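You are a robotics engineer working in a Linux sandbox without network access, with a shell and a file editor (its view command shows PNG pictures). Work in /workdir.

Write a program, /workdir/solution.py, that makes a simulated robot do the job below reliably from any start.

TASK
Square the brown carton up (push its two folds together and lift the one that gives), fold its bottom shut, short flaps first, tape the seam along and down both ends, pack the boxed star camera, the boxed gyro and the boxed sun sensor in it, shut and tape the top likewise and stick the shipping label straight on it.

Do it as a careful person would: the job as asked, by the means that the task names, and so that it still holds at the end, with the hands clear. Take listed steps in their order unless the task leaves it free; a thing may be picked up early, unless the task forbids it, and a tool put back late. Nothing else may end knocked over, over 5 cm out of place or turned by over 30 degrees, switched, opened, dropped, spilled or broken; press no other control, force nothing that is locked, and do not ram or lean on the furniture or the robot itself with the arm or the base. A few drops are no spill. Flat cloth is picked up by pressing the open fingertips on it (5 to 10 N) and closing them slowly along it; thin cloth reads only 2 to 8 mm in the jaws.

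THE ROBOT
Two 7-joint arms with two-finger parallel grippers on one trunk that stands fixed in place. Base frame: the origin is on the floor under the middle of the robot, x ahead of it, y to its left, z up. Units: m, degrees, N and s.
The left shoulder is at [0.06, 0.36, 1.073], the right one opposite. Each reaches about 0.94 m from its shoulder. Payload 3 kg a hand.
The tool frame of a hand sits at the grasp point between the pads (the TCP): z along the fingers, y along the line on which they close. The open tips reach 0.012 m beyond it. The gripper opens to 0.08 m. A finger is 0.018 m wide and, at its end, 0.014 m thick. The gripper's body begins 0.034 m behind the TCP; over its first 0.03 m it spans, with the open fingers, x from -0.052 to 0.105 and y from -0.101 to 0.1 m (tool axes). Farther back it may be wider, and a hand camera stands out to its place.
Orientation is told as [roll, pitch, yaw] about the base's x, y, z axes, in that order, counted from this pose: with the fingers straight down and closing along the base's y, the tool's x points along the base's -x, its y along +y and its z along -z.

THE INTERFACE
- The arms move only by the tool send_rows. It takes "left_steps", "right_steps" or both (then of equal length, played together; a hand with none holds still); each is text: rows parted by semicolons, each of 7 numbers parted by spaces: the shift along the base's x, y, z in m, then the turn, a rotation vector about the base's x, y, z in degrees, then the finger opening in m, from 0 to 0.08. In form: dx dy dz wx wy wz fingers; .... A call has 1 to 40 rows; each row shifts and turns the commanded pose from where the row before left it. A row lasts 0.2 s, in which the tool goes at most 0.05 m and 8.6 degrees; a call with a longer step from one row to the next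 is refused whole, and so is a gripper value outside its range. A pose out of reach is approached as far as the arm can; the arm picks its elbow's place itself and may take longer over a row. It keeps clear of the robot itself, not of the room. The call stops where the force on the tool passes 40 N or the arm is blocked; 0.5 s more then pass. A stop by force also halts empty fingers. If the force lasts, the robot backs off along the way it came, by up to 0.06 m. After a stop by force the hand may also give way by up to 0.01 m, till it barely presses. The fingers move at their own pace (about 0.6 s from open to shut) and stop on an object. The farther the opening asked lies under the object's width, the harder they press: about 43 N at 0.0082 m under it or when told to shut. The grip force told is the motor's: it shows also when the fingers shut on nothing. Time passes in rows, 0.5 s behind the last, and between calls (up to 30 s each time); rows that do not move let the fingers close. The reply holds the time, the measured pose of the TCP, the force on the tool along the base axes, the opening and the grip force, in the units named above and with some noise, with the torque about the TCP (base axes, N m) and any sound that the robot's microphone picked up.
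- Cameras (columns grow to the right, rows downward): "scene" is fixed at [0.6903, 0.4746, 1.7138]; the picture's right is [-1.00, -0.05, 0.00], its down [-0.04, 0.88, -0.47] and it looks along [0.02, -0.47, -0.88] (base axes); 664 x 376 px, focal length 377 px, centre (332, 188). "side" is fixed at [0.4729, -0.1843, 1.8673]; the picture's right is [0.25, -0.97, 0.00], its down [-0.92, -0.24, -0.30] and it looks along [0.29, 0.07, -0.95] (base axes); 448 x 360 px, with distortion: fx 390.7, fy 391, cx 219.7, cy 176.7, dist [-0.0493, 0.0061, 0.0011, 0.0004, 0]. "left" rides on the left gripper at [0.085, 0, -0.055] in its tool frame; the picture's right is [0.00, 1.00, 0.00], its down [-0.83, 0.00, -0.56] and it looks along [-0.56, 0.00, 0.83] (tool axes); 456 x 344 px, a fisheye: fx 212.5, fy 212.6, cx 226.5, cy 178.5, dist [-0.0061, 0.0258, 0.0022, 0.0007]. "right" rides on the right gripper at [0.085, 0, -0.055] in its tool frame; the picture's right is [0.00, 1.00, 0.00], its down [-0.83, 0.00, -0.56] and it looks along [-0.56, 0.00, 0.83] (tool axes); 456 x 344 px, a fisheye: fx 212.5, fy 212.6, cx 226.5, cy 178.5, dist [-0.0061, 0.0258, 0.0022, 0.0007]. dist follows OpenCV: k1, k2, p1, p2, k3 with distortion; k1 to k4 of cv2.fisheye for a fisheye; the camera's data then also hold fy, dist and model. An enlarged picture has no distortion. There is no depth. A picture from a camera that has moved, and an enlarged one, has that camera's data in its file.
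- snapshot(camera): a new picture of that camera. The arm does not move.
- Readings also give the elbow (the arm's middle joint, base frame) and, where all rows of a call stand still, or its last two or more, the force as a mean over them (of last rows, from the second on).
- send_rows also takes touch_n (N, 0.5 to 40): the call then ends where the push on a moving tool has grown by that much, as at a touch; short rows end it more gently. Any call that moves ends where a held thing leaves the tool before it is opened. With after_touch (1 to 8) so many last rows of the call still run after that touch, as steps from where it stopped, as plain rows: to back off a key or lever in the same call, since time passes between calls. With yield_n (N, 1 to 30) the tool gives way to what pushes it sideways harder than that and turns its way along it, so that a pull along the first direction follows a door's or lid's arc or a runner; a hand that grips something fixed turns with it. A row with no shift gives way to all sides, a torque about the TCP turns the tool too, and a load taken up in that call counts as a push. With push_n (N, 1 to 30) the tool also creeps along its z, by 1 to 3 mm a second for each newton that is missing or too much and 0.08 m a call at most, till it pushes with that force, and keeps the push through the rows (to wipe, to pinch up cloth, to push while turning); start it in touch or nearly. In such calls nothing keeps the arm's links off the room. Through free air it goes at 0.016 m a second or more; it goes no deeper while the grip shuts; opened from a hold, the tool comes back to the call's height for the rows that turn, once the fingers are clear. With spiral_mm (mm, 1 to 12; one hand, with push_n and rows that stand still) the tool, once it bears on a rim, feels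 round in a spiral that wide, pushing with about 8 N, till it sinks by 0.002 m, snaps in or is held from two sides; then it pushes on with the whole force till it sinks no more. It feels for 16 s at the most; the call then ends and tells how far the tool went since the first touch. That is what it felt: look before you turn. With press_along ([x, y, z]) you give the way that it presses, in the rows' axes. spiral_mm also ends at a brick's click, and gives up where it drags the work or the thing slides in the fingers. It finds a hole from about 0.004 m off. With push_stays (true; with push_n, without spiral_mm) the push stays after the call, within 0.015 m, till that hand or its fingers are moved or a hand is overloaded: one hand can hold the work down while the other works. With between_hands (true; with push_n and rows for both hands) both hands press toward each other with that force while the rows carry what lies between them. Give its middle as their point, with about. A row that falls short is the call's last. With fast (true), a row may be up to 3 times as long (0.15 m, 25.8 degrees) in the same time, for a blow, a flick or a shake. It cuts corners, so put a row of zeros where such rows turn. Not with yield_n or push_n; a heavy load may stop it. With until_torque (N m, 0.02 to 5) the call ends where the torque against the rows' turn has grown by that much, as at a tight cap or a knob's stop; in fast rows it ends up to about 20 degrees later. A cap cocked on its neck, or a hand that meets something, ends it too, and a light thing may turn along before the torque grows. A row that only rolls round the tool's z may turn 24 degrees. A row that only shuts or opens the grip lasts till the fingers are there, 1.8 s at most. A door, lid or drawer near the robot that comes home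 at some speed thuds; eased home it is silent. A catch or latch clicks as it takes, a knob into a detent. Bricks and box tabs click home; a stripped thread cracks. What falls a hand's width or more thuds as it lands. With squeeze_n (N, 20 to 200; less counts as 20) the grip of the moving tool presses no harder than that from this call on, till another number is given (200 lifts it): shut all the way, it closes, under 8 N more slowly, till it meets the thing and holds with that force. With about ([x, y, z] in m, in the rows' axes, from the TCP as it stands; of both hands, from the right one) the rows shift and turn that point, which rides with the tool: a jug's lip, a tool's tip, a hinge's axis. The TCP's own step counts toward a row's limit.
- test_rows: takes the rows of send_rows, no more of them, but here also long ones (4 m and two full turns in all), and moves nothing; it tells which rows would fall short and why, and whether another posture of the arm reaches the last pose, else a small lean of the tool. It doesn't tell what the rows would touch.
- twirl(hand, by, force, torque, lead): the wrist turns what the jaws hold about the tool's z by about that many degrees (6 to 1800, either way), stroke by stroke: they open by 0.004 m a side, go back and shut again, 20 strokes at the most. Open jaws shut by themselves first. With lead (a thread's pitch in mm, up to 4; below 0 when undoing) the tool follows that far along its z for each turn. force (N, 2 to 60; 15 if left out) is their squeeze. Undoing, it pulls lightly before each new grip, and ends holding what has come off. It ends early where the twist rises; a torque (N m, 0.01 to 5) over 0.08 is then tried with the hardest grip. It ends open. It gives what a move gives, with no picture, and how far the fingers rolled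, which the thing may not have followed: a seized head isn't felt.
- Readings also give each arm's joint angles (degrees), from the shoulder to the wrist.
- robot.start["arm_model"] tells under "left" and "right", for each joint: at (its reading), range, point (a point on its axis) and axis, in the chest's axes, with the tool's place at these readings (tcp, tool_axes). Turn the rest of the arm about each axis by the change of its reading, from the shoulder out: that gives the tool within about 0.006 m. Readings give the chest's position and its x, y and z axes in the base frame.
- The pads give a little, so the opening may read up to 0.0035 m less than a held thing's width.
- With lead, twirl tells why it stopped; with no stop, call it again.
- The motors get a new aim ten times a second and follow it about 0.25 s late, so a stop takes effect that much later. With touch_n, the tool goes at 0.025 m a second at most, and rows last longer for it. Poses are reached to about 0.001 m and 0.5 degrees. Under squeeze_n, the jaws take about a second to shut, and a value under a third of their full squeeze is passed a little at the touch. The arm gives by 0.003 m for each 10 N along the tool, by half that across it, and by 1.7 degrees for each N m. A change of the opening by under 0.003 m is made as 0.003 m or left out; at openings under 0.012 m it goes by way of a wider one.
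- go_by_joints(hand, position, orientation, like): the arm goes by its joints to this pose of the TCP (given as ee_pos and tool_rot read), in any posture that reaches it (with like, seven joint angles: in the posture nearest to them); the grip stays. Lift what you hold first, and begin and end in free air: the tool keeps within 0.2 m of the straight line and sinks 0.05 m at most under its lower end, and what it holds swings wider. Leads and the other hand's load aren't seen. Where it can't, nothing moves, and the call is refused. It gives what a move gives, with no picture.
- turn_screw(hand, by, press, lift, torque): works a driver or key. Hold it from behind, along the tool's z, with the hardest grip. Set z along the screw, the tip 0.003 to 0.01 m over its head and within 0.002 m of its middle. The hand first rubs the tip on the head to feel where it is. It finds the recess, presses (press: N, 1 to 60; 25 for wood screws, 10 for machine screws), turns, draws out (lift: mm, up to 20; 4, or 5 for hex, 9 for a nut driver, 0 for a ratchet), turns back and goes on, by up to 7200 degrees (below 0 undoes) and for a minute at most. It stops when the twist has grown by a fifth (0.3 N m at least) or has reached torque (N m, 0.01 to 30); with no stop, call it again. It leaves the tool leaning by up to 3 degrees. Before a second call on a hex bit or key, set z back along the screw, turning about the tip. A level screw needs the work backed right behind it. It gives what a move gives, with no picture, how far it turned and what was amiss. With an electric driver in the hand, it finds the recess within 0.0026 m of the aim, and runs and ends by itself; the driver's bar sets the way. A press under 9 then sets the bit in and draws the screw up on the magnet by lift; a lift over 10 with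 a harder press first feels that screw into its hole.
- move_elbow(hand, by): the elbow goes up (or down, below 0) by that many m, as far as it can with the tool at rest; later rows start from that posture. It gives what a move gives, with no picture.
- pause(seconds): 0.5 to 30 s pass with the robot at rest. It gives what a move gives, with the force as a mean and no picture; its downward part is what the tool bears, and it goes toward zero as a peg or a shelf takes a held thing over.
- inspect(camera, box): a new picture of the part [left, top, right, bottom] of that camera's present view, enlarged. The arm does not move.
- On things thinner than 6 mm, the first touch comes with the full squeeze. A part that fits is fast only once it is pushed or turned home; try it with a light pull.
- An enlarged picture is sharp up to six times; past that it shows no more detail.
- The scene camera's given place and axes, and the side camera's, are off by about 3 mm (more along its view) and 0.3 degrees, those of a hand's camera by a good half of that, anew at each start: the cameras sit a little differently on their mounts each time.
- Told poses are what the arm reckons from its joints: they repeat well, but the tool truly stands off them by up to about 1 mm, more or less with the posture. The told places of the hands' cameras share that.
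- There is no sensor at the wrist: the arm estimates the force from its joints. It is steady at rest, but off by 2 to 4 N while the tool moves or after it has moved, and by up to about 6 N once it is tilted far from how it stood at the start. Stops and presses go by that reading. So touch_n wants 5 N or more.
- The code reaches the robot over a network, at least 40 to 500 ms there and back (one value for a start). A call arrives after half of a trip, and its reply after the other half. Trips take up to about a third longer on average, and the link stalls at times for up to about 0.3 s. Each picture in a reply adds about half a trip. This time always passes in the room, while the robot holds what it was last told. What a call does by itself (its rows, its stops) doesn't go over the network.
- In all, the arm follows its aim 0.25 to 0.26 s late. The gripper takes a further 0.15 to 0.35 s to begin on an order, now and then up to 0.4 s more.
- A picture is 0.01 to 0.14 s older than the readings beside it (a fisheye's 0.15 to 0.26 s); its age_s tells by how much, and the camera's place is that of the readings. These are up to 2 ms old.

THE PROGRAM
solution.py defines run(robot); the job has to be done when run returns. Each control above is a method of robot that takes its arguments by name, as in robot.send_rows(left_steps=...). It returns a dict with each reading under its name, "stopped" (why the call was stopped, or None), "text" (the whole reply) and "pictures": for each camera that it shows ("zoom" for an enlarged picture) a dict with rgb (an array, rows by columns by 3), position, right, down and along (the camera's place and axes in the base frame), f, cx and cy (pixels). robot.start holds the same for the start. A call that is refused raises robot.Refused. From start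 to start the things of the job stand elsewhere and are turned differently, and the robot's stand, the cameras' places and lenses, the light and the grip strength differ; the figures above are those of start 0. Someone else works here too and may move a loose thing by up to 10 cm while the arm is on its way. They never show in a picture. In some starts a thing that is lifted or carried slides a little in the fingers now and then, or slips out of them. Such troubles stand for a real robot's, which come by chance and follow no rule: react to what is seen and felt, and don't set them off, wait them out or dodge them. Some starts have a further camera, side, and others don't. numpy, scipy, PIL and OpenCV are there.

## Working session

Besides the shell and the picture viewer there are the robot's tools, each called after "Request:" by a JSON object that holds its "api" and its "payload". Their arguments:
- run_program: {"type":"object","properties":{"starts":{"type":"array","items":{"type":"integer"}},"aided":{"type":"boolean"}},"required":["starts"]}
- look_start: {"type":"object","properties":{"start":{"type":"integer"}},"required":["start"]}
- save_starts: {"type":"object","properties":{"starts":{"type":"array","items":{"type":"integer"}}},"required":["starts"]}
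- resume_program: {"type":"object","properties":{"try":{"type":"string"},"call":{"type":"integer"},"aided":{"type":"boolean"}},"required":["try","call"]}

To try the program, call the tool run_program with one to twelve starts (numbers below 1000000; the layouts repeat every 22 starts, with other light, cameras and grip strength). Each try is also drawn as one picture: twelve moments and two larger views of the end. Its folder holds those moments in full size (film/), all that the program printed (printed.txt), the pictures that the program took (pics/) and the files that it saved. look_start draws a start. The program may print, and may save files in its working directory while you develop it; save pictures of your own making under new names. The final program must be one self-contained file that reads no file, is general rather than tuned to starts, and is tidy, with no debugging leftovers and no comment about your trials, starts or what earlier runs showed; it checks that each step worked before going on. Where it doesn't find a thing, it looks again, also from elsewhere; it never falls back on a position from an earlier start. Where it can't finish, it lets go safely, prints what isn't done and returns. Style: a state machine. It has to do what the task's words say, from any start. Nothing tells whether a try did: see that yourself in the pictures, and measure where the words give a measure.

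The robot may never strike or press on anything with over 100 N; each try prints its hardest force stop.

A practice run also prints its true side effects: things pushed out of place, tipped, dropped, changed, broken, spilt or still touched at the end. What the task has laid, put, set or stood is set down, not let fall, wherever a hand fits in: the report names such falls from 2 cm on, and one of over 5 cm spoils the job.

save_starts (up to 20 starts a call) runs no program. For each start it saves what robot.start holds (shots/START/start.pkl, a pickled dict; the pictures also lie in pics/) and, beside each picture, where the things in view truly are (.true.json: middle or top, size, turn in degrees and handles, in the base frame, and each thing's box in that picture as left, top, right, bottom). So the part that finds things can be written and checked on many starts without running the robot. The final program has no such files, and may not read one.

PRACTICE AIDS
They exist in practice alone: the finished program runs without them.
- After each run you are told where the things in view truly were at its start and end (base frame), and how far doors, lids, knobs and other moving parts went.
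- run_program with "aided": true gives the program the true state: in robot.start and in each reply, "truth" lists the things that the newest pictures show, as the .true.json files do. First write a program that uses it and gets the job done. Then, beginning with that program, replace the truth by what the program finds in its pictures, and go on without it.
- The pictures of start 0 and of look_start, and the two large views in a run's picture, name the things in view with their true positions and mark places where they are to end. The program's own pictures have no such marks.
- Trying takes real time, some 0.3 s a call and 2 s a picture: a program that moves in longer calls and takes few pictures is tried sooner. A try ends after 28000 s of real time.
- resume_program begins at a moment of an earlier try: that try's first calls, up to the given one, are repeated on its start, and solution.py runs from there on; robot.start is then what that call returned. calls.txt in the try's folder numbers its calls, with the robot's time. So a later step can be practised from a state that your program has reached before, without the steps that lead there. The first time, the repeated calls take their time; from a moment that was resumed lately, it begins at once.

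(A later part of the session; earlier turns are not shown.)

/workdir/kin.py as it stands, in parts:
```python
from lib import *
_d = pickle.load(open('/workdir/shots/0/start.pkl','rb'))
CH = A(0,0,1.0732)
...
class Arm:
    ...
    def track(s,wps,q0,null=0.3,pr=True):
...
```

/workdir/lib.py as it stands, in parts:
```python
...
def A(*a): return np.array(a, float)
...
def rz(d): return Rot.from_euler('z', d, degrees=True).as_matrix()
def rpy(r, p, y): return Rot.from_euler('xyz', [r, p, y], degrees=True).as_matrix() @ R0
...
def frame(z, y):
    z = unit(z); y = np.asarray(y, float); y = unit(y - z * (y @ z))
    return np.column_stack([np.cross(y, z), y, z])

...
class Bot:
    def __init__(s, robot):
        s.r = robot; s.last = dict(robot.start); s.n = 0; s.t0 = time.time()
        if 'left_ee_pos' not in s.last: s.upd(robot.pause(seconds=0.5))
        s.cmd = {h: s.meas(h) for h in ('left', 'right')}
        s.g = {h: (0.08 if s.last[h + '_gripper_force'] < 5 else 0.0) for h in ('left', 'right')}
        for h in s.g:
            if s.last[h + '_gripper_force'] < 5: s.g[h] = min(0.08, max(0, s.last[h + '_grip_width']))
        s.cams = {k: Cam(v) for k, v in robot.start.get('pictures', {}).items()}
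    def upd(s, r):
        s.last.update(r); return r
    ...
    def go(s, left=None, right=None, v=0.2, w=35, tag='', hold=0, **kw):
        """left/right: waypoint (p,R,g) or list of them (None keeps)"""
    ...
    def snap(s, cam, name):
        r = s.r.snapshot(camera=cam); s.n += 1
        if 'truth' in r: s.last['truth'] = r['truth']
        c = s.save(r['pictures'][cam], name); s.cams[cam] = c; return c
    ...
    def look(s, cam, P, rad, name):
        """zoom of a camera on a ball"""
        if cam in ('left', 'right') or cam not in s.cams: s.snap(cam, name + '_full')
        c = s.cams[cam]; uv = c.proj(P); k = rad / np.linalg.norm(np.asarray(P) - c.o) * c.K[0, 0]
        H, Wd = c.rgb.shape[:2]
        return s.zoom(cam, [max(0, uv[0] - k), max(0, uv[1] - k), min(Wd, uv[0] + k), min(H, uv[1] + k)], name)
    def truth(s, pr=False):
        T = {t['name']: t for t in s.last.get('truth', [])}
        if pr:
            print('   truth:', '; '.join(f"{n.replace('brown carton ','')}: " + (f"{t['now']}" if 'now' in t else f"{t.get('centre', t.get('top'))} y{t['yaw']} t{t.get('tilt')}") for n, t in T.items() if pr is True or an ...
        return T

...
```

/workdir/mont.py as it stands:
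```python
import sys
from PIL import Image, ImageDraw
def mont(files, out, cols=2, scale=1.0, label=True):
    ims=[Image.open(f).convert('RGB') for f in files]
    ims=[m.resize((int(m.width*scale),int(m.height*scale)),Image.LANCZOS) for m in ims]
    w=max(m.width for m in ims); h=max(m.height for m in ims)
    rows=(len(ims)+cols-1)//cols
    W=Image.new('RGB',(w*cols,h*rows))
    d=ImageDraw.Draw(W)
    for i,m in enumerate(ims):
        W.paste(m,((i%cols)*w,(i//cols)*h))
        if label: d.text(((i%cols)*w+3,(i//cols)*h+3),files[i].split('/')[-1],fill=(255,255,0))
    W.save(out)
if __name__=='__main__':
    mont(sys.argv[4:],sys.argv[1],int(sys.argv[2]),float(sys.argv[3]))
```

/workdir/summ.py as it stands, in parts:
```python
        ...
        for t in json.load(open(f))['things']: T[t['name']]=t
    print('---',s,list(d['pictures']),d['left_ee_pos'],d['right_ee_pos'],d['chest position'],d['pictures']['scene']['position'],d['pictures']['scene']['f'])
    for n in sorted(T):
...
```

```bash
cd /workdir; cat > solution.py <<'E'
import sys; sys.path.insert(0,'/workdir')
from lib import *
S=lambda d:np.sin(np.radians(d)); C=lambda d:np.cos(np.radians(d))
@quiet_run
def run(robot):
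    b = Bot(robot)
    M=rz(-2.6); c=A(0.746,0.009,0.74); a=M[:,0]; l=M[:,1]; up=A(0,0,1)
    def rep(tag):
        T=b.truth(); L=b.last
        print(b.n,tag,'wall',T['brown carton left wall']['now'],'c',T['brown carton']['centre'],'L',L['left_ee_pos'],L['left_force'],'R',L['right_ee_pos'],L['right_force'],L['stopped'] and 'STOP',flush=True)
    def lp(tip,t):   # leading tip edge of the left fingers at tip
        R=frame(-l*S(t)-up*C(t),a); return (tip-R@A(-0.009,0,0.012),R,0.04)
    def rp(pt,t):    # side of the right fingers, 5 mm above their end, at pt
        R=frame(-l*S(t)-up*C(t),-a); return (pt-R@A(-0.009,0,0.005),R,0.04)
    Af=c+l*0.11; B=c-l*0.11+up*0.0035
    corner=lambda t:B+0.15*(-l*C(t)+up*S(t))+up*0.0035
    hi=up*0.06
    b.go(left=lp(Af+l*0.007+hi,10),right=rp(corner(2)-l*0.007+hi,10),quiet=True)
    b.go(left=lp(Af+l*0.007+up*0.0035,10),right=rp(corner(2)-l*0.007,10),v=0.1,quiet=True)
    pre=0.01
    b.go(left=lp(Af-l*pre+up*0.0035,10),right=rp(corner(2)+l*pre,10),v=0.02,quiet=True,hold=1); rep('push')
    t0=2
    for t,pre,tl,h in ((10,0.01,10,0.0035),(30,0.006,10,0.0035),(50,0.004,15,0.005),(65,0.004,25,0.009)):
        ts=np.linspace(t0,t,6)[1:]; t0=t
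        b.go(left=[lp(Af-l*pre+up*h,tl)],right=[rp(corner(x)+l*pre,10) for x in ts],v=0.05,quiet=True,hold=1); rep(f'arc {t}')
    b.look('scene',c+up*0.07,0.25,'s1')
    b.go(right=[rp(corner(65)-l*0.03+up*0.02,10),rp(corner(65)-l*0.03+up*0.06,10)],v=0.05,quiet=True); rep('free')
    b.look('scene',c+up*0.07,0.25,'s2')
    for k in range(3): b.upd(robot.pause(seconds=3)); rep('wait')
E
```

```text
(no output)
```

Request:
{"api": "run_program", "payload": {"starts": [0], "aided": true}}

```text
start 0: the program ran to its end; ended at 32 s after 13 calls; force stops 1, the hardest at 40 N; side effects: none; picture: runs/011_start0/film.png
truly, at the start (base frame, m): brown carton middle [0.746, 0.009, 0.742], turned -93.0 degrees; boxed star camera middle [0.8, -0.554, 0.761], turned -23.0 degrees; brown carton inside top [0.701, 0.011, 0.818], turned -93.0 degrees; boxed gyro middle [0.612, 0.324, 0.76], turned -6.0 degrees; boxed sun sensor middle [0.602, 0.224, 0.756], turned -90.0 degrees; shipping label middle [0.844, 0.329, 0.815], turned -66.0 degrees; brown carton back bottom flap middle [0.65, -0.137, 0.751], turned to 0.0 degrees (shut 90.0, open 0.0); brown carton back wall middle [0.739, -0.141, 0.751], turned to 178.0 degrees (shut 90.0, open 0.0); brown carton front bottom flap middle [0.657, 0.013, 0.742], turned to 0.0 degrees (shut 90.0, open 0.0); brown carton left bottom flap middle [0.663, 0.048, 0.748], turned to 0.0 degrees (shut 90.0, open 0.0); label feeder middle [0.868, 0.339, 0.777], turned -66.0 degrees; red tape gun middle [0.76, -0.35, 0.769], turned -7.0 degrees; brown carton left wall middle [0.747, 0.044, 0.748], turned to 2.0 degrees (shut 90.0, open 0.0); brown carton back top flap middle [0.828, -0.145, 0.751], turned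 to 0.0 degrees (shut 90.0, open 0.0)
truly, at the end (base frame, m): brown carton middle [0.745, 0.001, 0.742], turned -93.0 degrees; boxed star camera middle [0.8, -0.554, 0.761], turned -23.0 degrees; brown carton inside top [0.701, 0.003, 0.818], turned -93.0 degrees; boxed gyro middle [0.612, 0.324, 0.76], turned -6.0 degrees; boxed sun sensor middle [0.602, 0.224, 0.756], turned -90.0 degrees; shipping label middle [0.844, 0.329, 0.815], turned -66.0 degrees; brown carton left wall middle [0.747, 0.04, 0.77], turned to 18.8 degrees (shut 90.0, open 0.0); brown carton left bottom flap middle [0.662, 0.044, 0.77], turned to 0.0 degrees (shut 90.0, open 0.0); brown carton left top flap middle [0.832, 0.036, 0.77], turned to 0.0 degrees (shut 90.0, open 0.0); brown carton front bottom flap middle [0.656, 0.005, 0.742], turned to 0.0 degrees (shut 90.0, open 0.0); brown carton front top flap middle [0.834, -0.004, 0.742], turned to 0.0 degrees (shut 90.0, open 0.0); brown carton back wall middle [0.738, -0.141, 0.794], turned to 161.2 degrees (shut 90.0, open 0.0); brown carton back top flap middle [0.827, -0.146, 0.794], turned to 0.0 degrees (shut 90.0, open 0.0); brown carton back bottom flap middle [0.649, -0.137, 0.794], turned to 0.0 degrees (shut 90.0, open 0.0); brown carton right top flap middle [0.821, -0.185, 0.766], turned to -0.1 degrees (shut 90.0, open 0.0); brown carton right bottom flap middle [0.651, -0.176, 0.766], turned to -0.1 degrees (shut 90.0, open 0.0)
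truly, parts that move: brown carton back bottom flap turns from 90 (shut) to 0 (open) degrees: 0 at the start, 0 to 0 on the way, 0 at the end; brown carton back wall turns from 90 (shut) to 0 (open) degrees: 178 at the start, 112.6 to 178 on the way, 161.2 at the end; brown carton front bottom flap turns from 90 (shut) to 0 (open) degrees: 0 at the start, 0 to 0.1 on the way, 0 at the end; brown carton left bottom flap turns from 90 (shut) to 0 (open) degrees: 0 at the start, 0 to 0 on the way, 0 at the end; brown carton left wall turns from 90 (shut) to 0 (open) degrees: 2 at the start, 2 to 67.4 on the way, 18.8 at the end; brown carton back top flap turns from 90 (shut) to 0 (open) degrees: 0 at the start, 0 to 0 on the way, 0 at the end; brown carton left top flap turns from 90 (shut) to 0 (open) degrees: 0 at the start, 0 to 0 on the way, 0 at the end; brown carton front top flap turns from 90 (shut) to 0 (open) degrees: 0 at the start, 0 to 0 on the way, 0 at the end
```

```bash
cd /workdir; R=$(ls -d runs/* | tail -1); cut -c1-200 $R/log.txt; python3 mont.py v/a.png 2 0.8 $R/s{1,2}.png
```

```text
3 push wall 2.0 c [0.748, 0.009, 0.742] L [0.7535, 0.1295, 0.7541] [-0.3, 15.4, 1.5] R [0.7348, -0.2578, 0.7587] [-1.3, -16.7, 3.0] None
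4 arc 10 wall 10.0 c [0.748, 0.009, 0.742] L [0.7533, 0.1297, 0.7538] [-0.8, 16.3, 1.1] R [0.7347, -0.2553, 0.78] [0.7, -15.8, 2.6] None
5 arc 30 wall 30.4 c [0.748, 0.009, 0.742] L [0.753, 0.1296, 0.7537] [-0.8, 11.2, 1.0] R [0.7361, -0.2384, 0.8302] [-0.1, -12.0, 5.0] None
6 arc 50 wall 50.7 c [0.747, 0.009, 0.743] L [0.7522, 0.1308, 0.7543] [-0.5, 9.4, -1.2] R [0.7373, -0.2049, 0.8713] [-2.8, -6.1, 4.1] None
7 arc 65 wall 67.4 c [0.747, 0.008, 0.745] L [0.7523, 0.1317, 0.7557] [-0.1, 8.1, -0.1] R [0.7389, -0.1709, 0.8933] [2.1, -7.4, 6.7] None
9 free wall 18.8 c [0.745, 0.001, 0.742] L [0.7517, 0.1283, 0.7564] [-1.2, 0.8, 2.2] R [0.7363, -0.2022, 0.9496] [1.4, -0.3, -1.2] None
10 wait wall 18.8 c [0.745, 0.001, 0.742] L [0.7516, 0.1284, 0.7564] [-1.2, 0.9, 2.2] R [0.7365, -0.2021, 0.9496] [1.3, -0.3, -1.0] None
10 wait wall 18.8 c [0.745, 0.001, 0.742] L [0.7516, 0.1284, 0.7564] [-1.3, 0.9, 2.1] R [0.7365, -0.2021, 0.9496] [1.2, -0.3, -1.0] None
10 wait wall 18.8 c [0.745, 0.001, 0.742] L [0.7516, 0.1284, 0.7564] [-1.2, 0.8, 2.0] R [0.7365, -0.2021, 0.9496] [1.4, -0.6, -0.9] None
```

View /workdir/v/a.png

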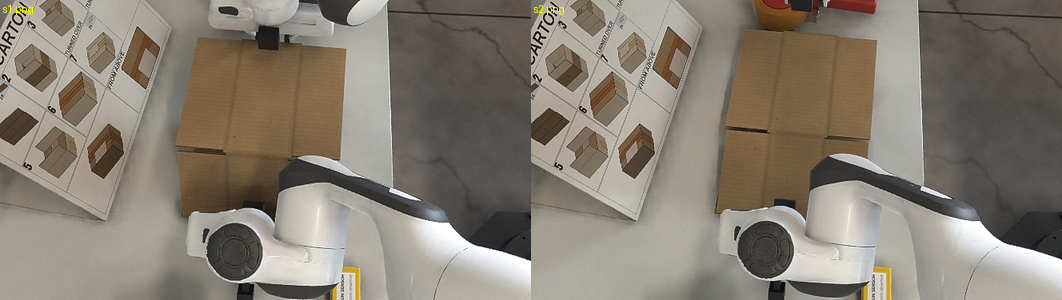

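```bash
cd /workdir; cat >> lib.py <<'E'

S=lambda d:np.sin(np.radians(d)); C=lambda d:np.cos(np.radians(d))
UP=A(0,0,1)
ROLLER=A(-0.1795,-0.0335,0)
def gunpose(centre,d,al,g=0.0,roller=ROLLER):
    u=-UP*C(al)+d*S(al); v=-d*C(al)-UP*S(al)
    R=np.column_stack([-u,v,np.cross(-u,v)])
    return (centre-R@roller,R,g)
E
cat > t4.py <<'E'
from kin import *
d=A(-C(20),S(20),0); c=A(0.70,-0.08,0.765)
M=rz(-6.8); G=A(0.76,-0.35,0.769)+M@A(-0.037,-0.0165,0)
Rr.track([(G,rpy(0,0,-6.8)),(G+UP*0.2,rpy(0,0,-6.8)),gunpose(c+UP*0.06-d*0.05,d,0),gunpose(c-d*0.05,d,25),gunpose(c+d*0.1,d,0),gunpose(c+d*0.1+UP*0.1,d,-60),gunpose(c+d*0.1+UP*0.1,d,70)],Rr.at)
E
python3 t4.py
cat > solution.py <<'E'
import sys; sys.path.insert(0,'/workdir')
from lib import *
@quiet_run
def run(robot):
    b = Bot(robot)
    M=rz(-6.8); G=A(0.76,-0.35,0.769)+M@A(-0.037,-0.0165,0); RG=rpy(0,0,-6.8)
    b.go(right=(G+UP*0.1,RG,0.05),left=(A(0.6,0.2,1.0),None,0.0))
    b.go(right=(G,RG,0.05),v=0.08,hold=2)
    b.go(right=(G,RG,0.0),hold=3)
    b.go(right=(G+UP*0.04,RG,0.0),v=0.05,hold=4)
    b.look('scene',G+A(0.04,0,0.04),0.2,'g0'); b.truth(('gun',))
    b.go(right=(G+UP*0.2,RG,0.0),v=0.15,hold=4)
    b.look('scene',G+A(0.04,0,0.2),0.2,'g1'); b.truth(('gun',))
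    d=A(-C(20),S(20),0); c=A(0.70,-0.08,0.765)
    b.go(right=gunpose(c+UP*0.06-d*0.05,d,0),left=(A(0.70,0.09,0.82),rpy(-30,0,0)@rz(90),0.04),hold=4)
    b.look('scene',c+UP*0.15,0.2,'g2'); b.truth(('gun',))
    b.go(left=(A(0.70,0.09,0.75),None,None),touch_n=6)
    b.go(left=(b.cmd['left'][0]-UP*0.005,None,None),v=0.02,hold=3)
    b.go(right=gunpose(c+UP*0.01-d*0.05,d,0),hold=4)
    b.look('scene',c-d*0.05,0.06,'g3')
E
```

```text
right [ 0.7213 -0.362   0.769 ] [ 3 45 -3 99  4 36  4] err 0mm 0deg margin 54 elbow [ 0.34 -0.35  1.24]
right [ 0.7213 -0.362   0.969 ] [ 4 25 -5 99  3 56  5] err 0mm 0deg margin 74 elbow [ 0.27 -0.35  1.32]
right [ 0.7785 -0.1086  1.0045] [-13  41  26  94  98  59  41] err 0mm 0deg margin 58 elbow [ 0.33 -0.38  1.26]
right [ 0.8468 -0.1334  0.9135] [-11  62  24  71  89  60  70] err 0mm 0deg margin 37 elbow [ 0.38 -0.38  1.15]
right [ 0.6375 -0.0573  0.9445] [-29  39  47 120 107  53  17] err 0mm 0deg margin 54 elbow [ 0.3  -0.42  1.28]
right [0.4757 0.0016 0.9838] [-45  28  74 144 129  52 -58] err 0mm 0deg margin 30 elbow [ 0.24 -0.43  1.34]
right [ 0.7753 -0.1074  0.8949] [-23  60  40  90  87  51 103] err 0mm 0deg margin 16 elbow [ 0.36 -0.43  1.18]
```

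Request:
{"api": "run_program", "payload": {"starts": [0], "aided": true}}

```text
start 0: the program ran to its end; ended at 27 s after 13 calls; force stops 0; side effects: pk carton left is still touched; pk carton left bottom is still touched; pk gun is still touched; picture: runs/012_start0/film.png
truly, at the start (base frame, m): brown carton middle [0.746, 0.009, 0.742], turned -93.0 degrees; boxed star camera middle [0.8, -0.554, 0.761], turned -23.0 degrees; brown carton inside top [0.701, 0.011, 0.818], turned -93.0 degrees; boxed gyro middle [0.612, 0.324, 0.76], turned -6.0 degrees; boxed sun sensor middle [0.602, 0.224, 0.756], turned -90.0 degrees; shipping label middle [0.844, 0.329, 0.815], turned -66.0 degrees; brown carton back bottom flap middle [0.65, -0.137, 0.751], turned to 0.0 degrees (shut 90.0, open 0.0); brown carton back wall middle [0.739, -0.141, 0.751], turned to 178.0 degrees (shut 90.0, open 0.0); brown carton front bottom flap middle [0.657, 0.013, 0.742], turned to 0.0 degrees (shut 90.0, open 0.0); brown carton left bottom flap middle [0.663, 0.048, 0.748], turned to 0.0 degrees (shut 90.0, open 0.0); label feeder middle [0.868, 0.339, 0.777], turned -66.0 degrees; red tape gun middle [0.76, -0.35, 0.769], turned -7.0 degrees; brown carton left wall middle [0.747, 0.044, 0.748], turned to 2.0 degrees (shut 90.0, open 0.0); brown carton back top flap middle [0.828, -0.145, 0.751], turned to 0.0 degrees (shut 90.0, open 0.0)
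truly, at the end (base frame, m): brown carton middle [0.746, 0.008, 0.742], turned -93.0 degrees; boxed star camera middle [0.8, -0.554, 0.761], turned -23.0 degrees; brown carton inside top [0.702, 0.011, 0.818], turned -93.0 degrees; boxed gyro middle [0.612, 0.324, 0.76], turned -6.0 degrees; boxed sun sensor middle [0.602, 0.224, 0.756], turned -90.0 degrees; shipping label middle [0.844, 0.329, 0.815], turned -66.0 degrees; brown carton left bottom flap middle [0.663, 0.047, 0.748], turned to 0.3 degrees (shut 90.0, open 0.0); red tape gun middle [0.793, -0.115, 0.918], turned 119.0 degrees; brown carton left wall middle [0.748, 0.044, 0.748], turned to 2.0 degrees (shut 90.0, open 0.0); brown carton front bottom flap middle [0.658, 0.013, 0.742], turned to 0.0 degrees (shut 90.0, open 0.0); brown carton left top flap middle [0.833, 0.04, 0.748], turned to 0.0 degrees (shut 90.0, open 0.0); brown carton front top flap middle [0.835, 0.004, 0.742], turned to 0.0 degrees (shut 90.0, open 0.0); brown carton back wall middle [0.74, -0.141, 0.751], turned to 178.0 degrees (shut 90.0, open 0.0); brown carton back top flap middle [0.828, -0.145, 0.751], turned to 0.0 degrees (shut 90.0, open 0.0); brown carton back bottom flap middle [0.651, -0.137, 0.751], turned to 0.0 degrees (shut 90.0, open 0.0); label feeder middle [0.868, 0.339, 0.777], turned -66.0 degrees
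truly, parts that move: brown carton back bottom flap turns from 90 (shut) to 0 (open) degrees: 0 at the start, 0 to 0 on the way, 0 at the end; brown carton back wall turns from 90 (shut) to 0 (open) degrees: 178 at the start, 178 to 178 on the way, 178 at the end; brown carton front bottom flap turns from 90 (shut) to 0 (open) degrees: 0 at the start, 0 to 0 on the way, 0 at the end; brown carton left bottom flap turns from 90 (shut) to 0 (open) degrees: 0 at the start, 0 to 0.3 on the way, 0.3 at the end; brown carton left wall turns from 90 (shut) to 0 (open) degrees: 2 at the start, 2 to 2 on the way, 2 at the end; brown carton back top flap turns from 90 (shut) to 0 (open) degrees: 0 at the start, 0 to 0 on the way, 0 at the end; brown carton left top flap turns from 90 (shut) to 0 (open) degrees: 0 at the start, 0 to 0 on the way, 0 at the end; brown carton front top flap turns from 90 (shut) to 0 (open) degrees: 0 at the start, 0 to 0 on the way, 0 at the end
```

```bash
cd /workdir; R=$(ls -d runs/* | tail -1); cut -c1-200 $R/log.txt; python3 mont.py v/a.png 2 0.8 $R/g{0,1,2,3}.png
```

```text
[1 t=2.8 w=3]  L p=[0.5997, 0.1996, 1.0] r=[0.0, 0.0, 0.1] F=[-0.5, 0.3, 0.8] T=[-0.02, -0.16, 0.07] g=0.0/33.6 q=[9, 7, 8, 121, -1, 52, 17]
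[1 t=2.8 w=3]  R p=[0.721, -0.3618, 0.8695] r=[-0.2, 0.0, -6.8] F=[0.5, 1.5, 1.8] T=[-0.37, -0.11, -0.21] g=0.05/0.1 q=[4, 34, -4, 102, 3, 45, 5]
[2 t=5.5 w=6]  R p=[0.7211, -0.362, 0.769] r=[-0.2, 0.0, -6.8] F=[0.8, -1.0, 1.2] T=[-0.1, -0.05, 0.06] g=0.05/0.1 q=[3, 45, -3, 99, 4, 36, 4]
[3 t=7.5 w=9]  R p=[0.7211, -0.3621, 0.7692] r=[-0.2, 0.0, -6.8] F=[-2.2, 0.4, 3.2] T=[0.08, 0.28, 0.25] g=0.0219/42.9 q=[3, 45, -3, 99, 4, 36, 4]
[4 t=9.9 w=13]  R p=[0.7208, -0.3623, 0.8093] r=[0.2, 0.0, -6.8] F=[0.6, -1.0, -2.5] T=[0.06, 0.21, -0.19] g=0.0219/43.2 q=[3, 40, -3, 101, 4, 39, 4]
   truth: red tape gun: [0.76, -0.349, 0.809] y-7.0 t0
[6 t=13.2 w=20]  R p=[0.7208, -0.362, 0.9691] r=[0.2, 0.0, -6.8] F=[-0.3, -0.5, -4.2] T=[-0.09, 0.34, -0.24] g=0.0219/43.0 q=[3, 25, -4, 99, 2, 56, 5]
   truth: red tape gun: [0.76, -0.349, 0.969] y-7.0 t0
[8 t=19.1 w=32]  L p=[0.7005, 0.0898, 0.82] r=[-0.1, -30.1, -89.9] F=[-0.3, -0.1, 0.7] T=[-0.26, 0.03, 0.08] g=0.0401/0.0 q=[-11, 49, 34, 99, 8, 31, -86]
[8 t=19.1 w=32]  R p=[0.7777, -0.1096, 1.005] r=[35.5, 90.0, -74.6] F=[-2.8, 1.1, -7.0] T=[0.12, -0.52, -0.36] g=0.0219/42.8 q=[-11, 40, 24, 95, 99, 60, 41]
   truth: red tape gun: [0.794, -0.116, 0.968] y141.0 t90
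     TEXT: ["stopped in row 2 (left hand): the force on the tool changed by as much as was asked; the commanded pose now lies on the row's line, as far along as the tool got"]
[10 t=22.9 w=39]  L p=[0.7006, 0.0898, 0.7634] r=[-0.1, -30.0, -89.9] F=[0.5, 0.9, 3.8] T=[-0.07, -0.05, 0.06] g=0.0401/0.3 q=[-10, 56, 32, 96, 7, 28, -87]
     STOP: stopped in row 2 (left hand): the force on the tool changed by as much as was asked; the commanded pose now lies on the row's line, as far along as the tool got
[11 t=24.8 w=42]  L p=[0.7009, 0.0897, 0.763] r=[0.0, -30.1, -90.0] F=[-3.2, 1.5, 13.5] T=[-0.03, 0.0, 0.04] g=0.0399/0.2 q=[-10, 56, 32, 96, 7, 28, -87]
[12 t=26.7 w=46]  R p=[0.7771, -0.1098, 0.955] r=[57.4, 90.0, -52.7] F=[-2.4, 2.5, -6.2] T=[0.1, -0.56, -0.32] g=0.0219/42.9 q=[-11, 46, 23, 93, 99, 61, 37]
```

View /workdir/v/a.png

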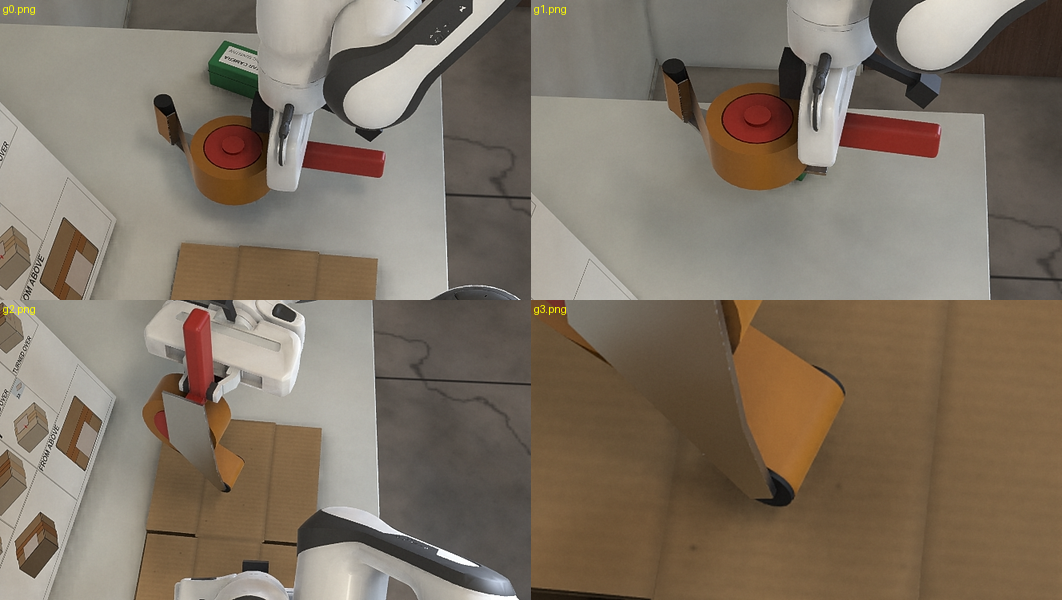

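```bash
cd /workdir; cat > solution.py <<'E'
import sys; sys.path.insert(0,'/workdir')
from lib import *
@quiet_run
def run(robot):
    b = Bot(robot); b.g['left']=0.04
    d=A(-C(20),S(20),0); c=A(0.70,-0.08,0.765)-d*0.05
    b.snap('scene','sc')
    k=[0]
    def pic(P): b.look('scene',P,0.075,f't{k[0]}'); k[0]+=1
    b.go(right=gunpose(c-UP*0.02,d,0),touch_n=6)
    z=(b.cmd['right'][0]+b.cmd['right'][1]@ROLLER)[2]; print('touch z',z); c[2]=z
    b.go(right=gunpose(c-UP*0.004,d,0),v=0.02,hold=3); pic(c)
    b.go(right=gunpose(c-UP*0.004+d*0.03,d,0),v=0.02); pic(c)
    b.go(right=gunpose(c-UP*0.004+d*0.08,d,0),v=0.02); pic(c+d*0.05)
    b.go(right=gunpose(c+UP*0.01+d*0.09,d,0),v=0.02,hold=2); pic(c+d*0.06)
    b.go(right=gunpose(c+UP*0.02+d*0.12,d,0),v=0.02,hold=2); pic(c+d*0.08)
    for al in (20,35,50,65):
        b.go(right=gunpose(c+UP*0.03+d*(0.125+al*0.0002),d,al),w=15,hold=2); pic(c+d*0.1)
    b.truth(('gun',))
E
```

```text
(no output)
```

Request:
{"api": "resume_program", "payload": {"try": "runs/012_start0", "call": 12, "aided": true}}

```text
start 0: the program ran to its end; ended at 55 s after 20 calls; force stops 0; side effects: pk gun is still touched; picture: runs/013_start0/film.png
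truly, at the start (base frame, m): brown carton middle [0.746, 0.009, 0.742], turned -93.0 degrees; boxed star camera middle [0.8, -0.554, 0.761], turned -23.0 degrees; brown carton inside top [0.701, 0.011, 0.818], turned -93.0 degrees; boxed gyro middle [0.612, 0.324, 0.76], turned -6.0 degrees; boxed sun sensor middle [0.602, 0.224, 0.756], turned -90.0 degrees; shipping label middle [0.844, 0.329, 0.815], turned -66.0 degrees; brown carton back bottom flap middle [0.65, -0.137, 0.751], turned to 0.0 degrees (shut 90.0, open 0.0); brown carton back wall middle [0.739, -0.141, 0.751], turned to 178.0 degrees (shut 90.0, open 0.0); brown carton front bottom flap middle [0.657, 0.013, 0.742], turned to 0.0 degrees (shut 90.0, open 0.0); brown carton left bottom flap middle [0.663, 0.048, 0.748], turned to 0.0 degrees (shut 90.0, open 0.0); label feeder middle [0.868, 0.339, 0.777], turned -66.0 degrees; red tape gun middle [0.76, -0.35, 0.769], turned -7.0 degrees; brown carton left wall middle [0.747, 0.044, 0.748], turned to 2.0 degrees (shut 90.0, open 0.0); brown carton back top flap middle [0.828, -0.145, 0.751], turned to 0.0 degrees (shut 90.0, open 0.0)
truly, at the end (base frame, m): brown carton middle [0.747, 0.008, 0.742], turned -93.0 degrees; boxed star camera middle [0.8, -0.554, 0.761], turned -23.0 degrees; brown carton inside top [0.702, 0.01, 0.818], turned -93.0 degrees; boxed gyro middle [0.612, 0.324, 0.76], turned -6.0 degrees; boxed sun sensor middle [0.602, 0.224, 0.756], turned -90.0 degrees; shipping label middle [0.844, 0.329, 0.815], turned -66.0 degrees; brown carton left bottom flap middle [0.664, 0.047, 0.748], turned to 0.2 degrees (shut 90.0, open 0.0); red tape gun middle [0.762, -0.101, 0.828], turned 160.0 degrees; brown carton left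 wall middle [0.749, 0.043, 0.748], turned to 2.0 degrees (shut 90.0, open 0.0); brown carton front bottom flap middle [0.658, 0.012, 0.742], turned to 0.1 degrees (shut 90.0, open 0.0); brown carton back top flap middle [0.828, -0.146, 0.751], turned to 0.0 degrees (shut 90.0, open 0.0); brown carton back wall middle [0.739, -0.142, 0.751], turned to 178.0 degrees (shut 90.0, open 0.0); brown carton left top flap middle [0.833, 0.039, 0.748], turned to 0.0 degrees (shut 90.0, open 0.0); brown carton front top flap middle [0.836, 0.004, 0.742], turned to 0.1 degrees (shut 90.0, open 0.0); brown carton back bottom flap middle [0.651, -0.137, 0.75], turned to 0.4 degrees (shut 90.0, open 0.0); leaflet middle [1.074, -0.097, 0.873], turned -97.0 degrees
truly, parts that move: brown carton back bottom flap turns from 90 (shut) to 0 (open) degrees: 0 at the start, 0 to 0.5 on the way, 0.4 at the end; brown carton back wall turns from 90 (shut) to 0 (open) degrees: 178 at the start, 178 to 178 on the way, 178 at the end; brown carton front bottom flap turns from 90 (shut) to 0 (open) degrees: 0 at the start, 0 to 0.1 on the way, 0.1 at the end; brown carton left bottom flap turns from 90 (shut) to 0 (open) degrees: 0 at the start, 0 to 0.3 on the way, 0.2 at the end; brown carton left wall turns from 90 (shut) to 0 (open) degrees: 2 at the start, 2 to 2 on the way, 2 at the end; brown carton back top flap turns from 90 (shut) to 0 (open) degrees: 0 at the start, 0 to 0 on the way, 0 at the end; brown carton left top flap turns from 90 (shut) to 0 (open) degrees: 0 at the start, 0 to 0 on the way, 0 at the end; brown carton front top flap turns from 90 (shut) to 0 (open) degrees: 0 at the start, 0 to 0.1 on the way, 0.1 at the end
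```

```bash
cd /workdir; R=$(ls -d runs/* | tail -1); cut -c1-150 $R/log.txt; python3 mont.py v/a.png 3 0.75 $R/t?.png
```

```text
     TEXT: ["stopped in row 1 (right hand): the force on the tool changed by as much as was asked; the commanded pose now lies on the row's line, as f
[2 t=29.0 w=5]  R p=[0.7791, -0.1094, 0.9433] r=[-75.5, 90.0, 174.5] F=[-2.9, 3.1, -3.7] T=[0.07, -0.45, -0.3] g=0.0219/42.8 q=[-11, 48, 23, 92, 99, 6
     STOP: stopped in row 1 (right hand): the force on the tool changed by as much as was asked; the commanded pose now lies on the row's line, as far
touch z 0.7638
[3 t=30.8 w=8]  R p=[0.7784, -0.1087, 0.9431] r=[-49.9, 89.9, -159.9] F=[-0.6, 0.6, 4.3] T=[-0.07, -0.39, -0.11] g=0.0219/43.4 q=[-10, 47, 23, 92, 99,
[5 t=33.7 w=14]  R p=[0.7509, -0.0985, 0.9431] r=[-113.6, 89.8, 136.3] F=[-0.8, 2.7, 4.6] T=[0.17, -0.48, -0.18] g=0.0219/43.4 q=[-12, 44, 24, 99, 102
[7 t=37.6 w=23]  R p=[0.7038, -0.0811, 0.9428] r=[-124.3, 89.8, 125.7] F=[0.4, 2.5, 1.8] T=[0.47, -0.54, -0.25] g=0.0219/43.1 q=[-13, 39, 27, 108, 106
[9 t=40.3 w=30]  R p=[0.6938, -0.0778, 0.9523] r=[41.0, 90.0, -69.1] F=[-1.5, 0.7, -8.2] T=[0.33, -0.62, -0.37] g=0.0219/42.8 q=[-13, 37, 28, 111, 107
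[11 t=43.6 w=38]  R p=[0.6653, -0.0669, 0.9625] r=[32.2, 90.0, -77.8] F=[-3.3, 1.6, -7.6] T=[0.29, -0.78, -0.49] g=0.0219/43.3 q=[-14, 32, 29, 116, 11
[13 t=46.7 w=43]  R p=[0.7133, -0.0849, 0.9495] r=[-89.8, 70.4, 159.9] F=[-1.7, 3.7, -5.4] T=[-0.2, -0.38, -0.36] g=0.0219/43.1 q=[-14, 39, 28, 107, 1
[15 t=49.5 w=50]  R p=[0.7457, -0.0974, 0.9204] r=[-89.7, 55.0, 160.2] F=[-1.9, 1.2, -5.5] T=[-0.08, -0.62, -0.24] g=0.0219/42.6 q=[-13, 47, 26, 99, 1
[17 t=52.2 w=58]  R p=[0.7693, -0.106, 0.8822] r=[-89.8, 40.2, 160.0] F=[-2.3, 2.0, -5.9] T=[-0.15, -0.76, -0.26] g=0.0219/42.3 q=[-12, 54, 25, 91, 98
[19 t=55.0 w=64]  R p=[0.7887, -0.1102, 0.8586] r=[-90.5, 23.5, 160.0] F=[1.0, 0.8, 32.1] T=[0.17, 0.64, -0.33] g=0.022/43.4 q=[-11, 60, 24, 83, 96, 6
   truth: red tape gun: [0.762, -0.101, 0.828] y160.0 t90
```

View /workdir/v/a.png

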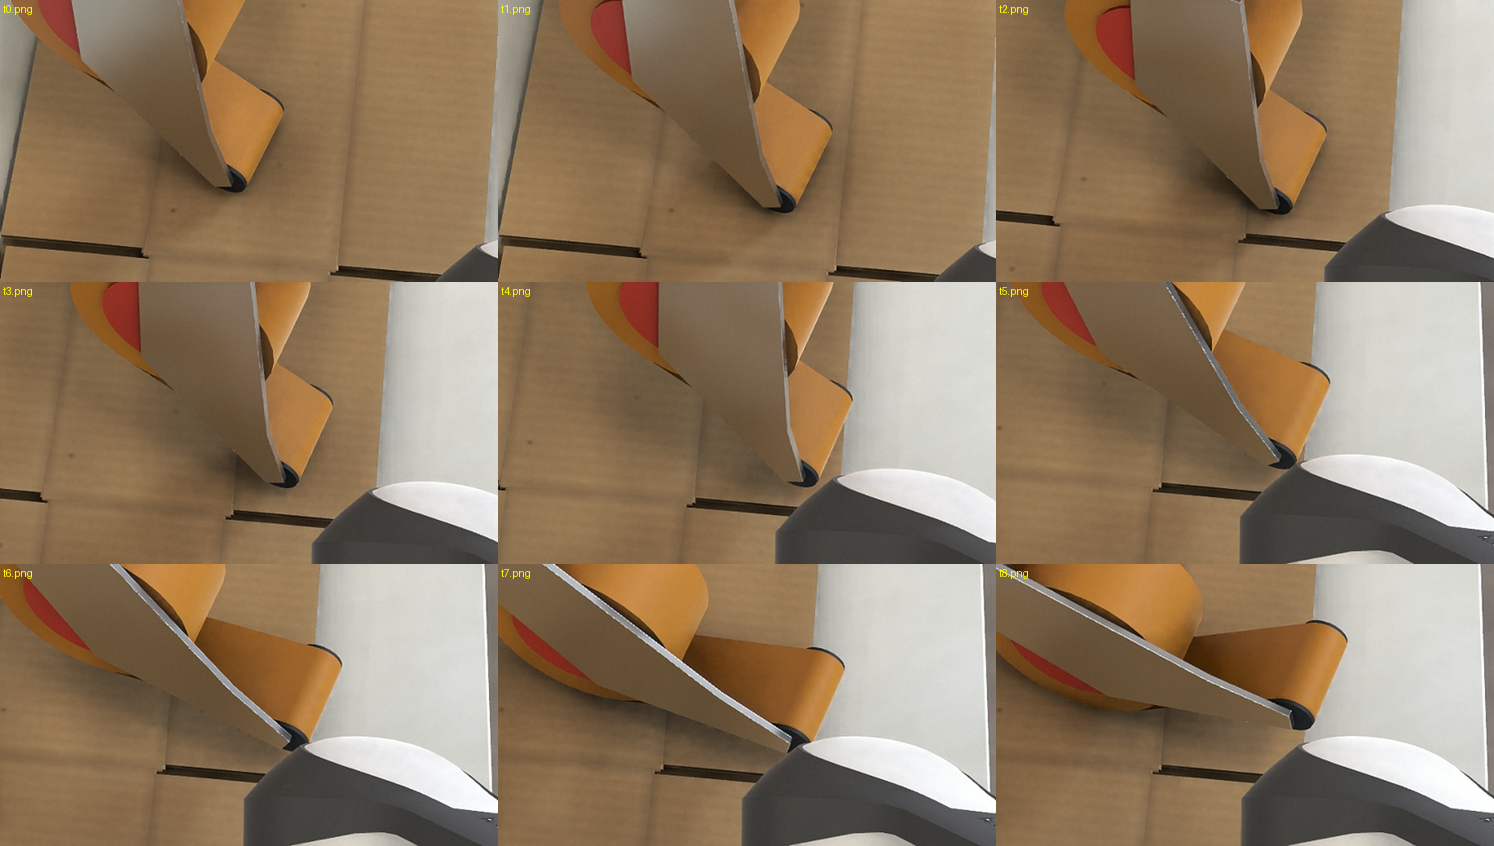

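```bash
cd /workdir; cat > solution.py <<'E'
import sys; sys.path.insert(0,'/workdir')
from lib import *
@quiet_run
def run(robot):
    b = Bot(robot); b.g['left']=0.04
    d=A(-C(20),S(20),0); c=A(0.70,-0.08,0.7638)-d*0.05
    b.snap('scene','sc')
    k=[0]
    def pic(P,r=0.1): b.look('scene',P,r,f't{k[0]}'); k[0]+=1
    def pr(*a,**k): b.go(*a,**k)
    # trial 1: hard press, roll
    for n,(al,dz,off) in enumerate(((0,0.008,A(0,-0.09,0)),(36,0.006,A(-0.02,0.0,0)))):
        c1=c+off
        b.go(right=gunpose(c1+UP*0.01,d,al),v=0.1)
        b.go(right=gunpose(c1-UP*dz,d,al),v=0.02,hold=8)
        b.go(right=gunpose(c1-UP*dz+d*0.03,d,al),v=0.02)
        b.go(right=gunpose(c1-UP*dz+d*0.07,d,al),v=0.02)
        b.go(right=gunpose(c1+UP*0.03+d*0.12,d,0),v=0.04,hold=2); pic(c1+d*0.05)
        b.go(right=gunpose(c1+UP*0.09+d*0.14,d,-20),v=0.04,hold=2); pic(c1+d*0.05)
E
```

```text
(no output)
```

Request:
{"api": "resume_program", "payload": {"try": "runs/012_start0", "call": 12}}

```text
start 0: the program ran to its end; ended at 68 s after 17 calls; force stops 0; side effects: pk carton left is still touched; pk carton left bottom is still touched; pk gun is still touched; picture: runs/014_start0/film.png
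truly, at the start (base frame, m): brown carton middle [0.746, 0.009, 0.742], turned -93.0 degrees; boxed star camera middle [0.8, -0.554, 0.761], turned -23.0 degrees; brown carton inside top [0.701, 0.011, 0.818], turned -93.0 degrees; boxed gyro middle [0.612, 0.324, 0.76], turned -6.0 degrees; boxed sun sensor middle [0.602, 0.224, 0.756], turned -90.0 degrees; shipping label middle [0.844, 0.329, 0.815], turned -66.0 degrees; brown carton back bottom flap middle [0.65, -0.137, 0.751], turned to 0.0 degrees (shut 90.0, open 0.0); brown carton back wall middle [0.739, -0.141, 0.751], turned to 178.0 degrees (shut 90.0, open 0.0); brown carton front bottom flap middle [0.657, 0.013, 0.742], turned to 0.0 degrees (shut 90.0, open 0.0); brown carton left bottom flap middle [0.663, 0.048, 0.748], turned to 0.0 degrees (shut 90.0, open 0.0); label feeder middle [0.868, 0.339, 0.777], turned -66.0 degrees; red tape gun middle [0.76, -0.35, 0.769], turned -7.0 degrees; brown carton left wall middle [0.747, 0.044, 0.748], turned to 2.0 degrees (shut 90.0, open 0.0); brown carton back top flap middle [0.828, -0.145, 0.751], turned to 0.0 degrees (shut 90.0, open 0.0)
truly, at the end (base frame, m): brown carton middle [0.747, 0.008, 0.742], turned -93.0 degrees; boxed star camera middle [0.8, -0.554, 0.761], turned -23.0 degrees; brown carton inside top [0.702, 0.01, 0.818], turned -93.0 degrees; boxed gyro middle [0.612, 0.324, 0.76], turned -6.0 degrees; boxed sun sensor middle [0.602, 0.224, 0.756], turned -90.0 degrees; shipping label middle [0.844, 0.329, 0.815], turned -66.0 degrees; brown carton left bottom flap middle [0.664, 0.047, 0.748], turned to 0.3 degrees (shut 90.0, open 0.0); red tape gun middle [0.595, -0.049, 1.005], turned -19.0 degrees; brown carton left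 wall middle [0.749, 0.043, 0.748], turned to 2.0 degrees (shut 90.0, open 0.0); brown carton front bottom flap middle [0.658, 0.013, 0.742], turned to 0.0 degrees (shut 90.0, open 0.0); brown carton left top flap middle [0.833, 0.039, 0.748], turned to 0.0 degrees (shut 90.0, open 0.0); brown carton front top flap middle [0.836, 0.004, 0.742], turned to 0.1 degrees (shut 90.0, open 0.0); brown carton back bottom flap middle [0.651, -0.137, 0.751], turned to 0.5 degrees (shut 90.0, open 0.0); brown carton back wall middle [0.74, -0.141, 0.751], turned to 178.0 degrees (shut 90.0, open 0.0); brown carton back top flap middle [0.828, -0.146, 0.751], turned to 0.0 degrees (shut 90.0, open 0.0); label feeder middle [0.868, 0.339, 0.777], turned -66.0 degrees
truly, parts that move: brown carton back bottom flap turns from 90 (shut) to 0 (open) degrees: 0 at the start, 0 to 0.5 on the way, 0.5 at the end; brown carton back wall turns from 90 (shut) to 0 (open) degrees: 178 at the start, 178 to 178 on the way, 178 at the end; brown carton front bottom flap turns from 90 (shut) to 0 (open) degrees: 0 at the start, 0 to 0.1 on the way, 0 at the end; brown carton left bottom flap turns from 90 (shut) to 0 (open) degrees: 0 at the start, 0 to 0.3 on the way, 0.3 at the end; brown carton left wall turns from 90 (shut) to 0 (open) degrees: 2 at the start, 2 to 2 on the way, 2 at the end; brown carton back top flap turns from 90 (shut) to 0 (open) degrees: 0 at the start, 0 to 0 on the way, 0 at the end; brown carton left top flap turns from 90 (shut) to 0 (open) degrees: 0 at the start, 0 to 0 on the way, 0 at the end; brown carton front top flap turns from 90 (shut) to 0 (open) degrees: 0 at the start, 0 to 0.1 on the way, 0.1 at the end
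```

```bash
cd /workdir; R=$(ls -d runs/* | tail -1); cut -c1-150 $R/log.txt; python3 mont.py v/a.png 2 0.9 $R/t?.png
```

```text
[2 t=29.1 w=6]  R p=[0.7788, -0.1984, 0.9536] r=[59.3, 90.0, -50.7] F=[-1.6, 3.5, -8.1] T=[0.19, -0.59, -0.26] g=0.0219/43.2 q=[-17, 45, 20, 95, 94, 6
[3 t=32.5 w=12]  R p=[0.7803, -0.1989, 0.9429] r=[-82.1, 89.9, 168.0] F=[-2.0, 1.7, 10.2] T=[0.09, -0.15, -0.29] g=0.0219/43.1 q=[-17, 46, 20, 94, 94,
[4 t=34.8 w=16]  R p=[0.7525, -0.187, 0.9431] r=[-141.3, 89.8, 108.7] F=[-2.3, 1.5, 10.9] T=[0.24, -0.32, -0.43] g=0.0219/42.7 q=[-18, 43, 21, 100, 96
[5 t=37.6 w=22]  R p=[0.715, -0.1737, 0.943] r=[-140.9, 89.8, 109.1] F=[0.4, 1.6, 11.5] T=[0.34, -0.4, -0.27] g=0.0219/43.3 q=[-19, 38, 23, 109, 99, 6
[6 t=40.3 w=28]  R p=[0.6657, -0.1579, 0.9732] r=[60.0, 90.0, -50.1] F=[-1.4, 1.4, -8.0] T=[0.25, -0.64, -0.24] g=0.0219/42.8 q=[-20, 28, 25, 120, 103
[8 t=44.6 w=38]  R p=[0.5878, -0.1289, 1.0341] r=[89.8, 69.8, -20.0] F=[-2.3, 2.8, -6.2] T=[-0.03, -0.62, -0.46] g=0.0219/43.3 q=[-21, 10, 28, 136, 11
[10 t=48.9 w=52]  R p=[0.8515, -0.1426, 0.8993] r=[-90.5, 54.7, 159.6] F=[-3.1, 1.4, -6.2] T=[-0.22, -0.65, -0.49] g=0.0219/42.7 q=[-8, 64, 20, 68, 91
[11 t=52.1 w=60]  R p=[0.8523, -0.1429, 0.8865] r=[-90.0, 52.7, 160.0] F=[-2.6, 1.8, 2.1] T=[-0.08, 0.03, -0.34] g=0.0219/42.9 q=[-8, 66, 20, 67, 91, 
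[12 t=54.5 w=66]  R p=[0.8241, -0.1317, 0.8857] r=[-90.0, 52.5, 160.0] F=[-1.0, 1.6, 0.6] T=[0.38, -0.05, -0.29] g=0.0219/43.3 q=[-10, 61, 22, 76, 93,
[13 t=57.2 w=73]  R p=[0.7856, -0.1178, 0.8855] r=[-90.1, 52.6, 159.8] F=[0.3, 1.5, 2.2] T=[0.39, 0.24, -0.1] g=0.0219/42.6 q=[-12, 56, 24, 87, 96, 61
[14 t=62.8 w=88]  R p=[0.6448, -0.0677, 0.9739] r=[11.5, 89.9, -98.5] F=[-0.9, 3.0, -8.5] T=[0.36, -0.5, -0.27] g=0.0219/43.0 q=[-16, 29, 32, 121, 112
[16 t=67.1 w=101]  R p=[0.5677, -0.0393, 1.0343] r=[90.2, 69.9, -19.4] F=[-3.2, 2.4, -6.7] T=[0.19, -0.53, -0.59] g=0.0219/43.2 q=[-16, 11, 36, 135, 1
```

View /workdir/v/a.png

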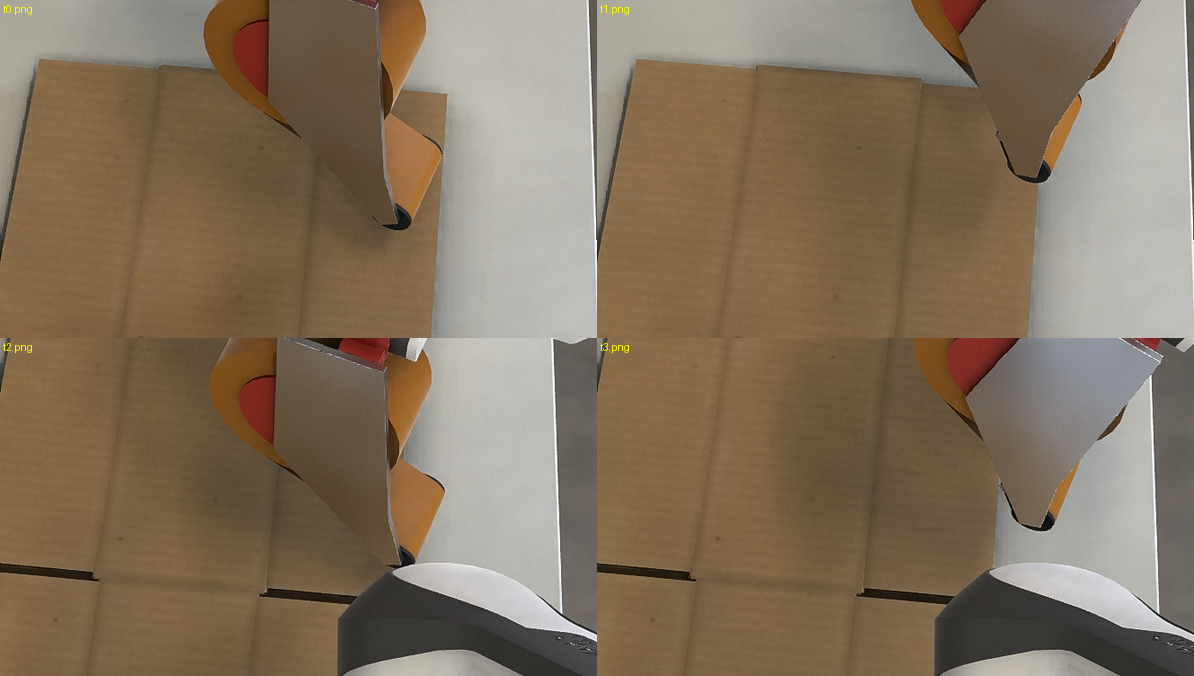

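```bash
cd /workdir; cat > solution.py <<'E'
import sys; sys.path.insert(0,'/workdir')
from lib import *
@quiet_run
def run(robot):
    b = Bot(robot); b.g['left']=0.04
    M=rz(-2.6); a=M[:,0]; d=-a; c1=A(0.748,0.044,0.7615)+d*0.005
    k=[0]
    def pic(P,r=0.1): b.look('scene',P,r,f't{k[0]}'); k[0]+=1
    b.go(left=[(A(0.70,0.12,0.85),None,None),(A(0.55,0.4,1.0),None,None)],right=gunpose(c1-UP*0-A(0,0.1,-0.02),d,0))
    b.snap('scene','sc')
    b.go(right=gunpose(c1+UP*0.01,d,0),v=0.1)
    dz=0.005
    b.go(right=gunpose(c1-UP*dz,d,0),v=0.02,hold=4)
    b.go(right=gunpose(c1-UP*dz+d*0.02,d,0),v=0.02)
    b.go(right=gunpose(c1-UP*dz+d*0.04,d,0),v=0.02)
    b.go(right=gunpose(c1-UP*dz+d*0.09,d,0),v=0.02);pic(c1+d*0.05)
    b.go(right=gunpose(c1+UP*0.03+d*0.14,d,-20),v=0.04,hold=2); pic(c1+d*0.05)
E
```

```text
(no output)
```

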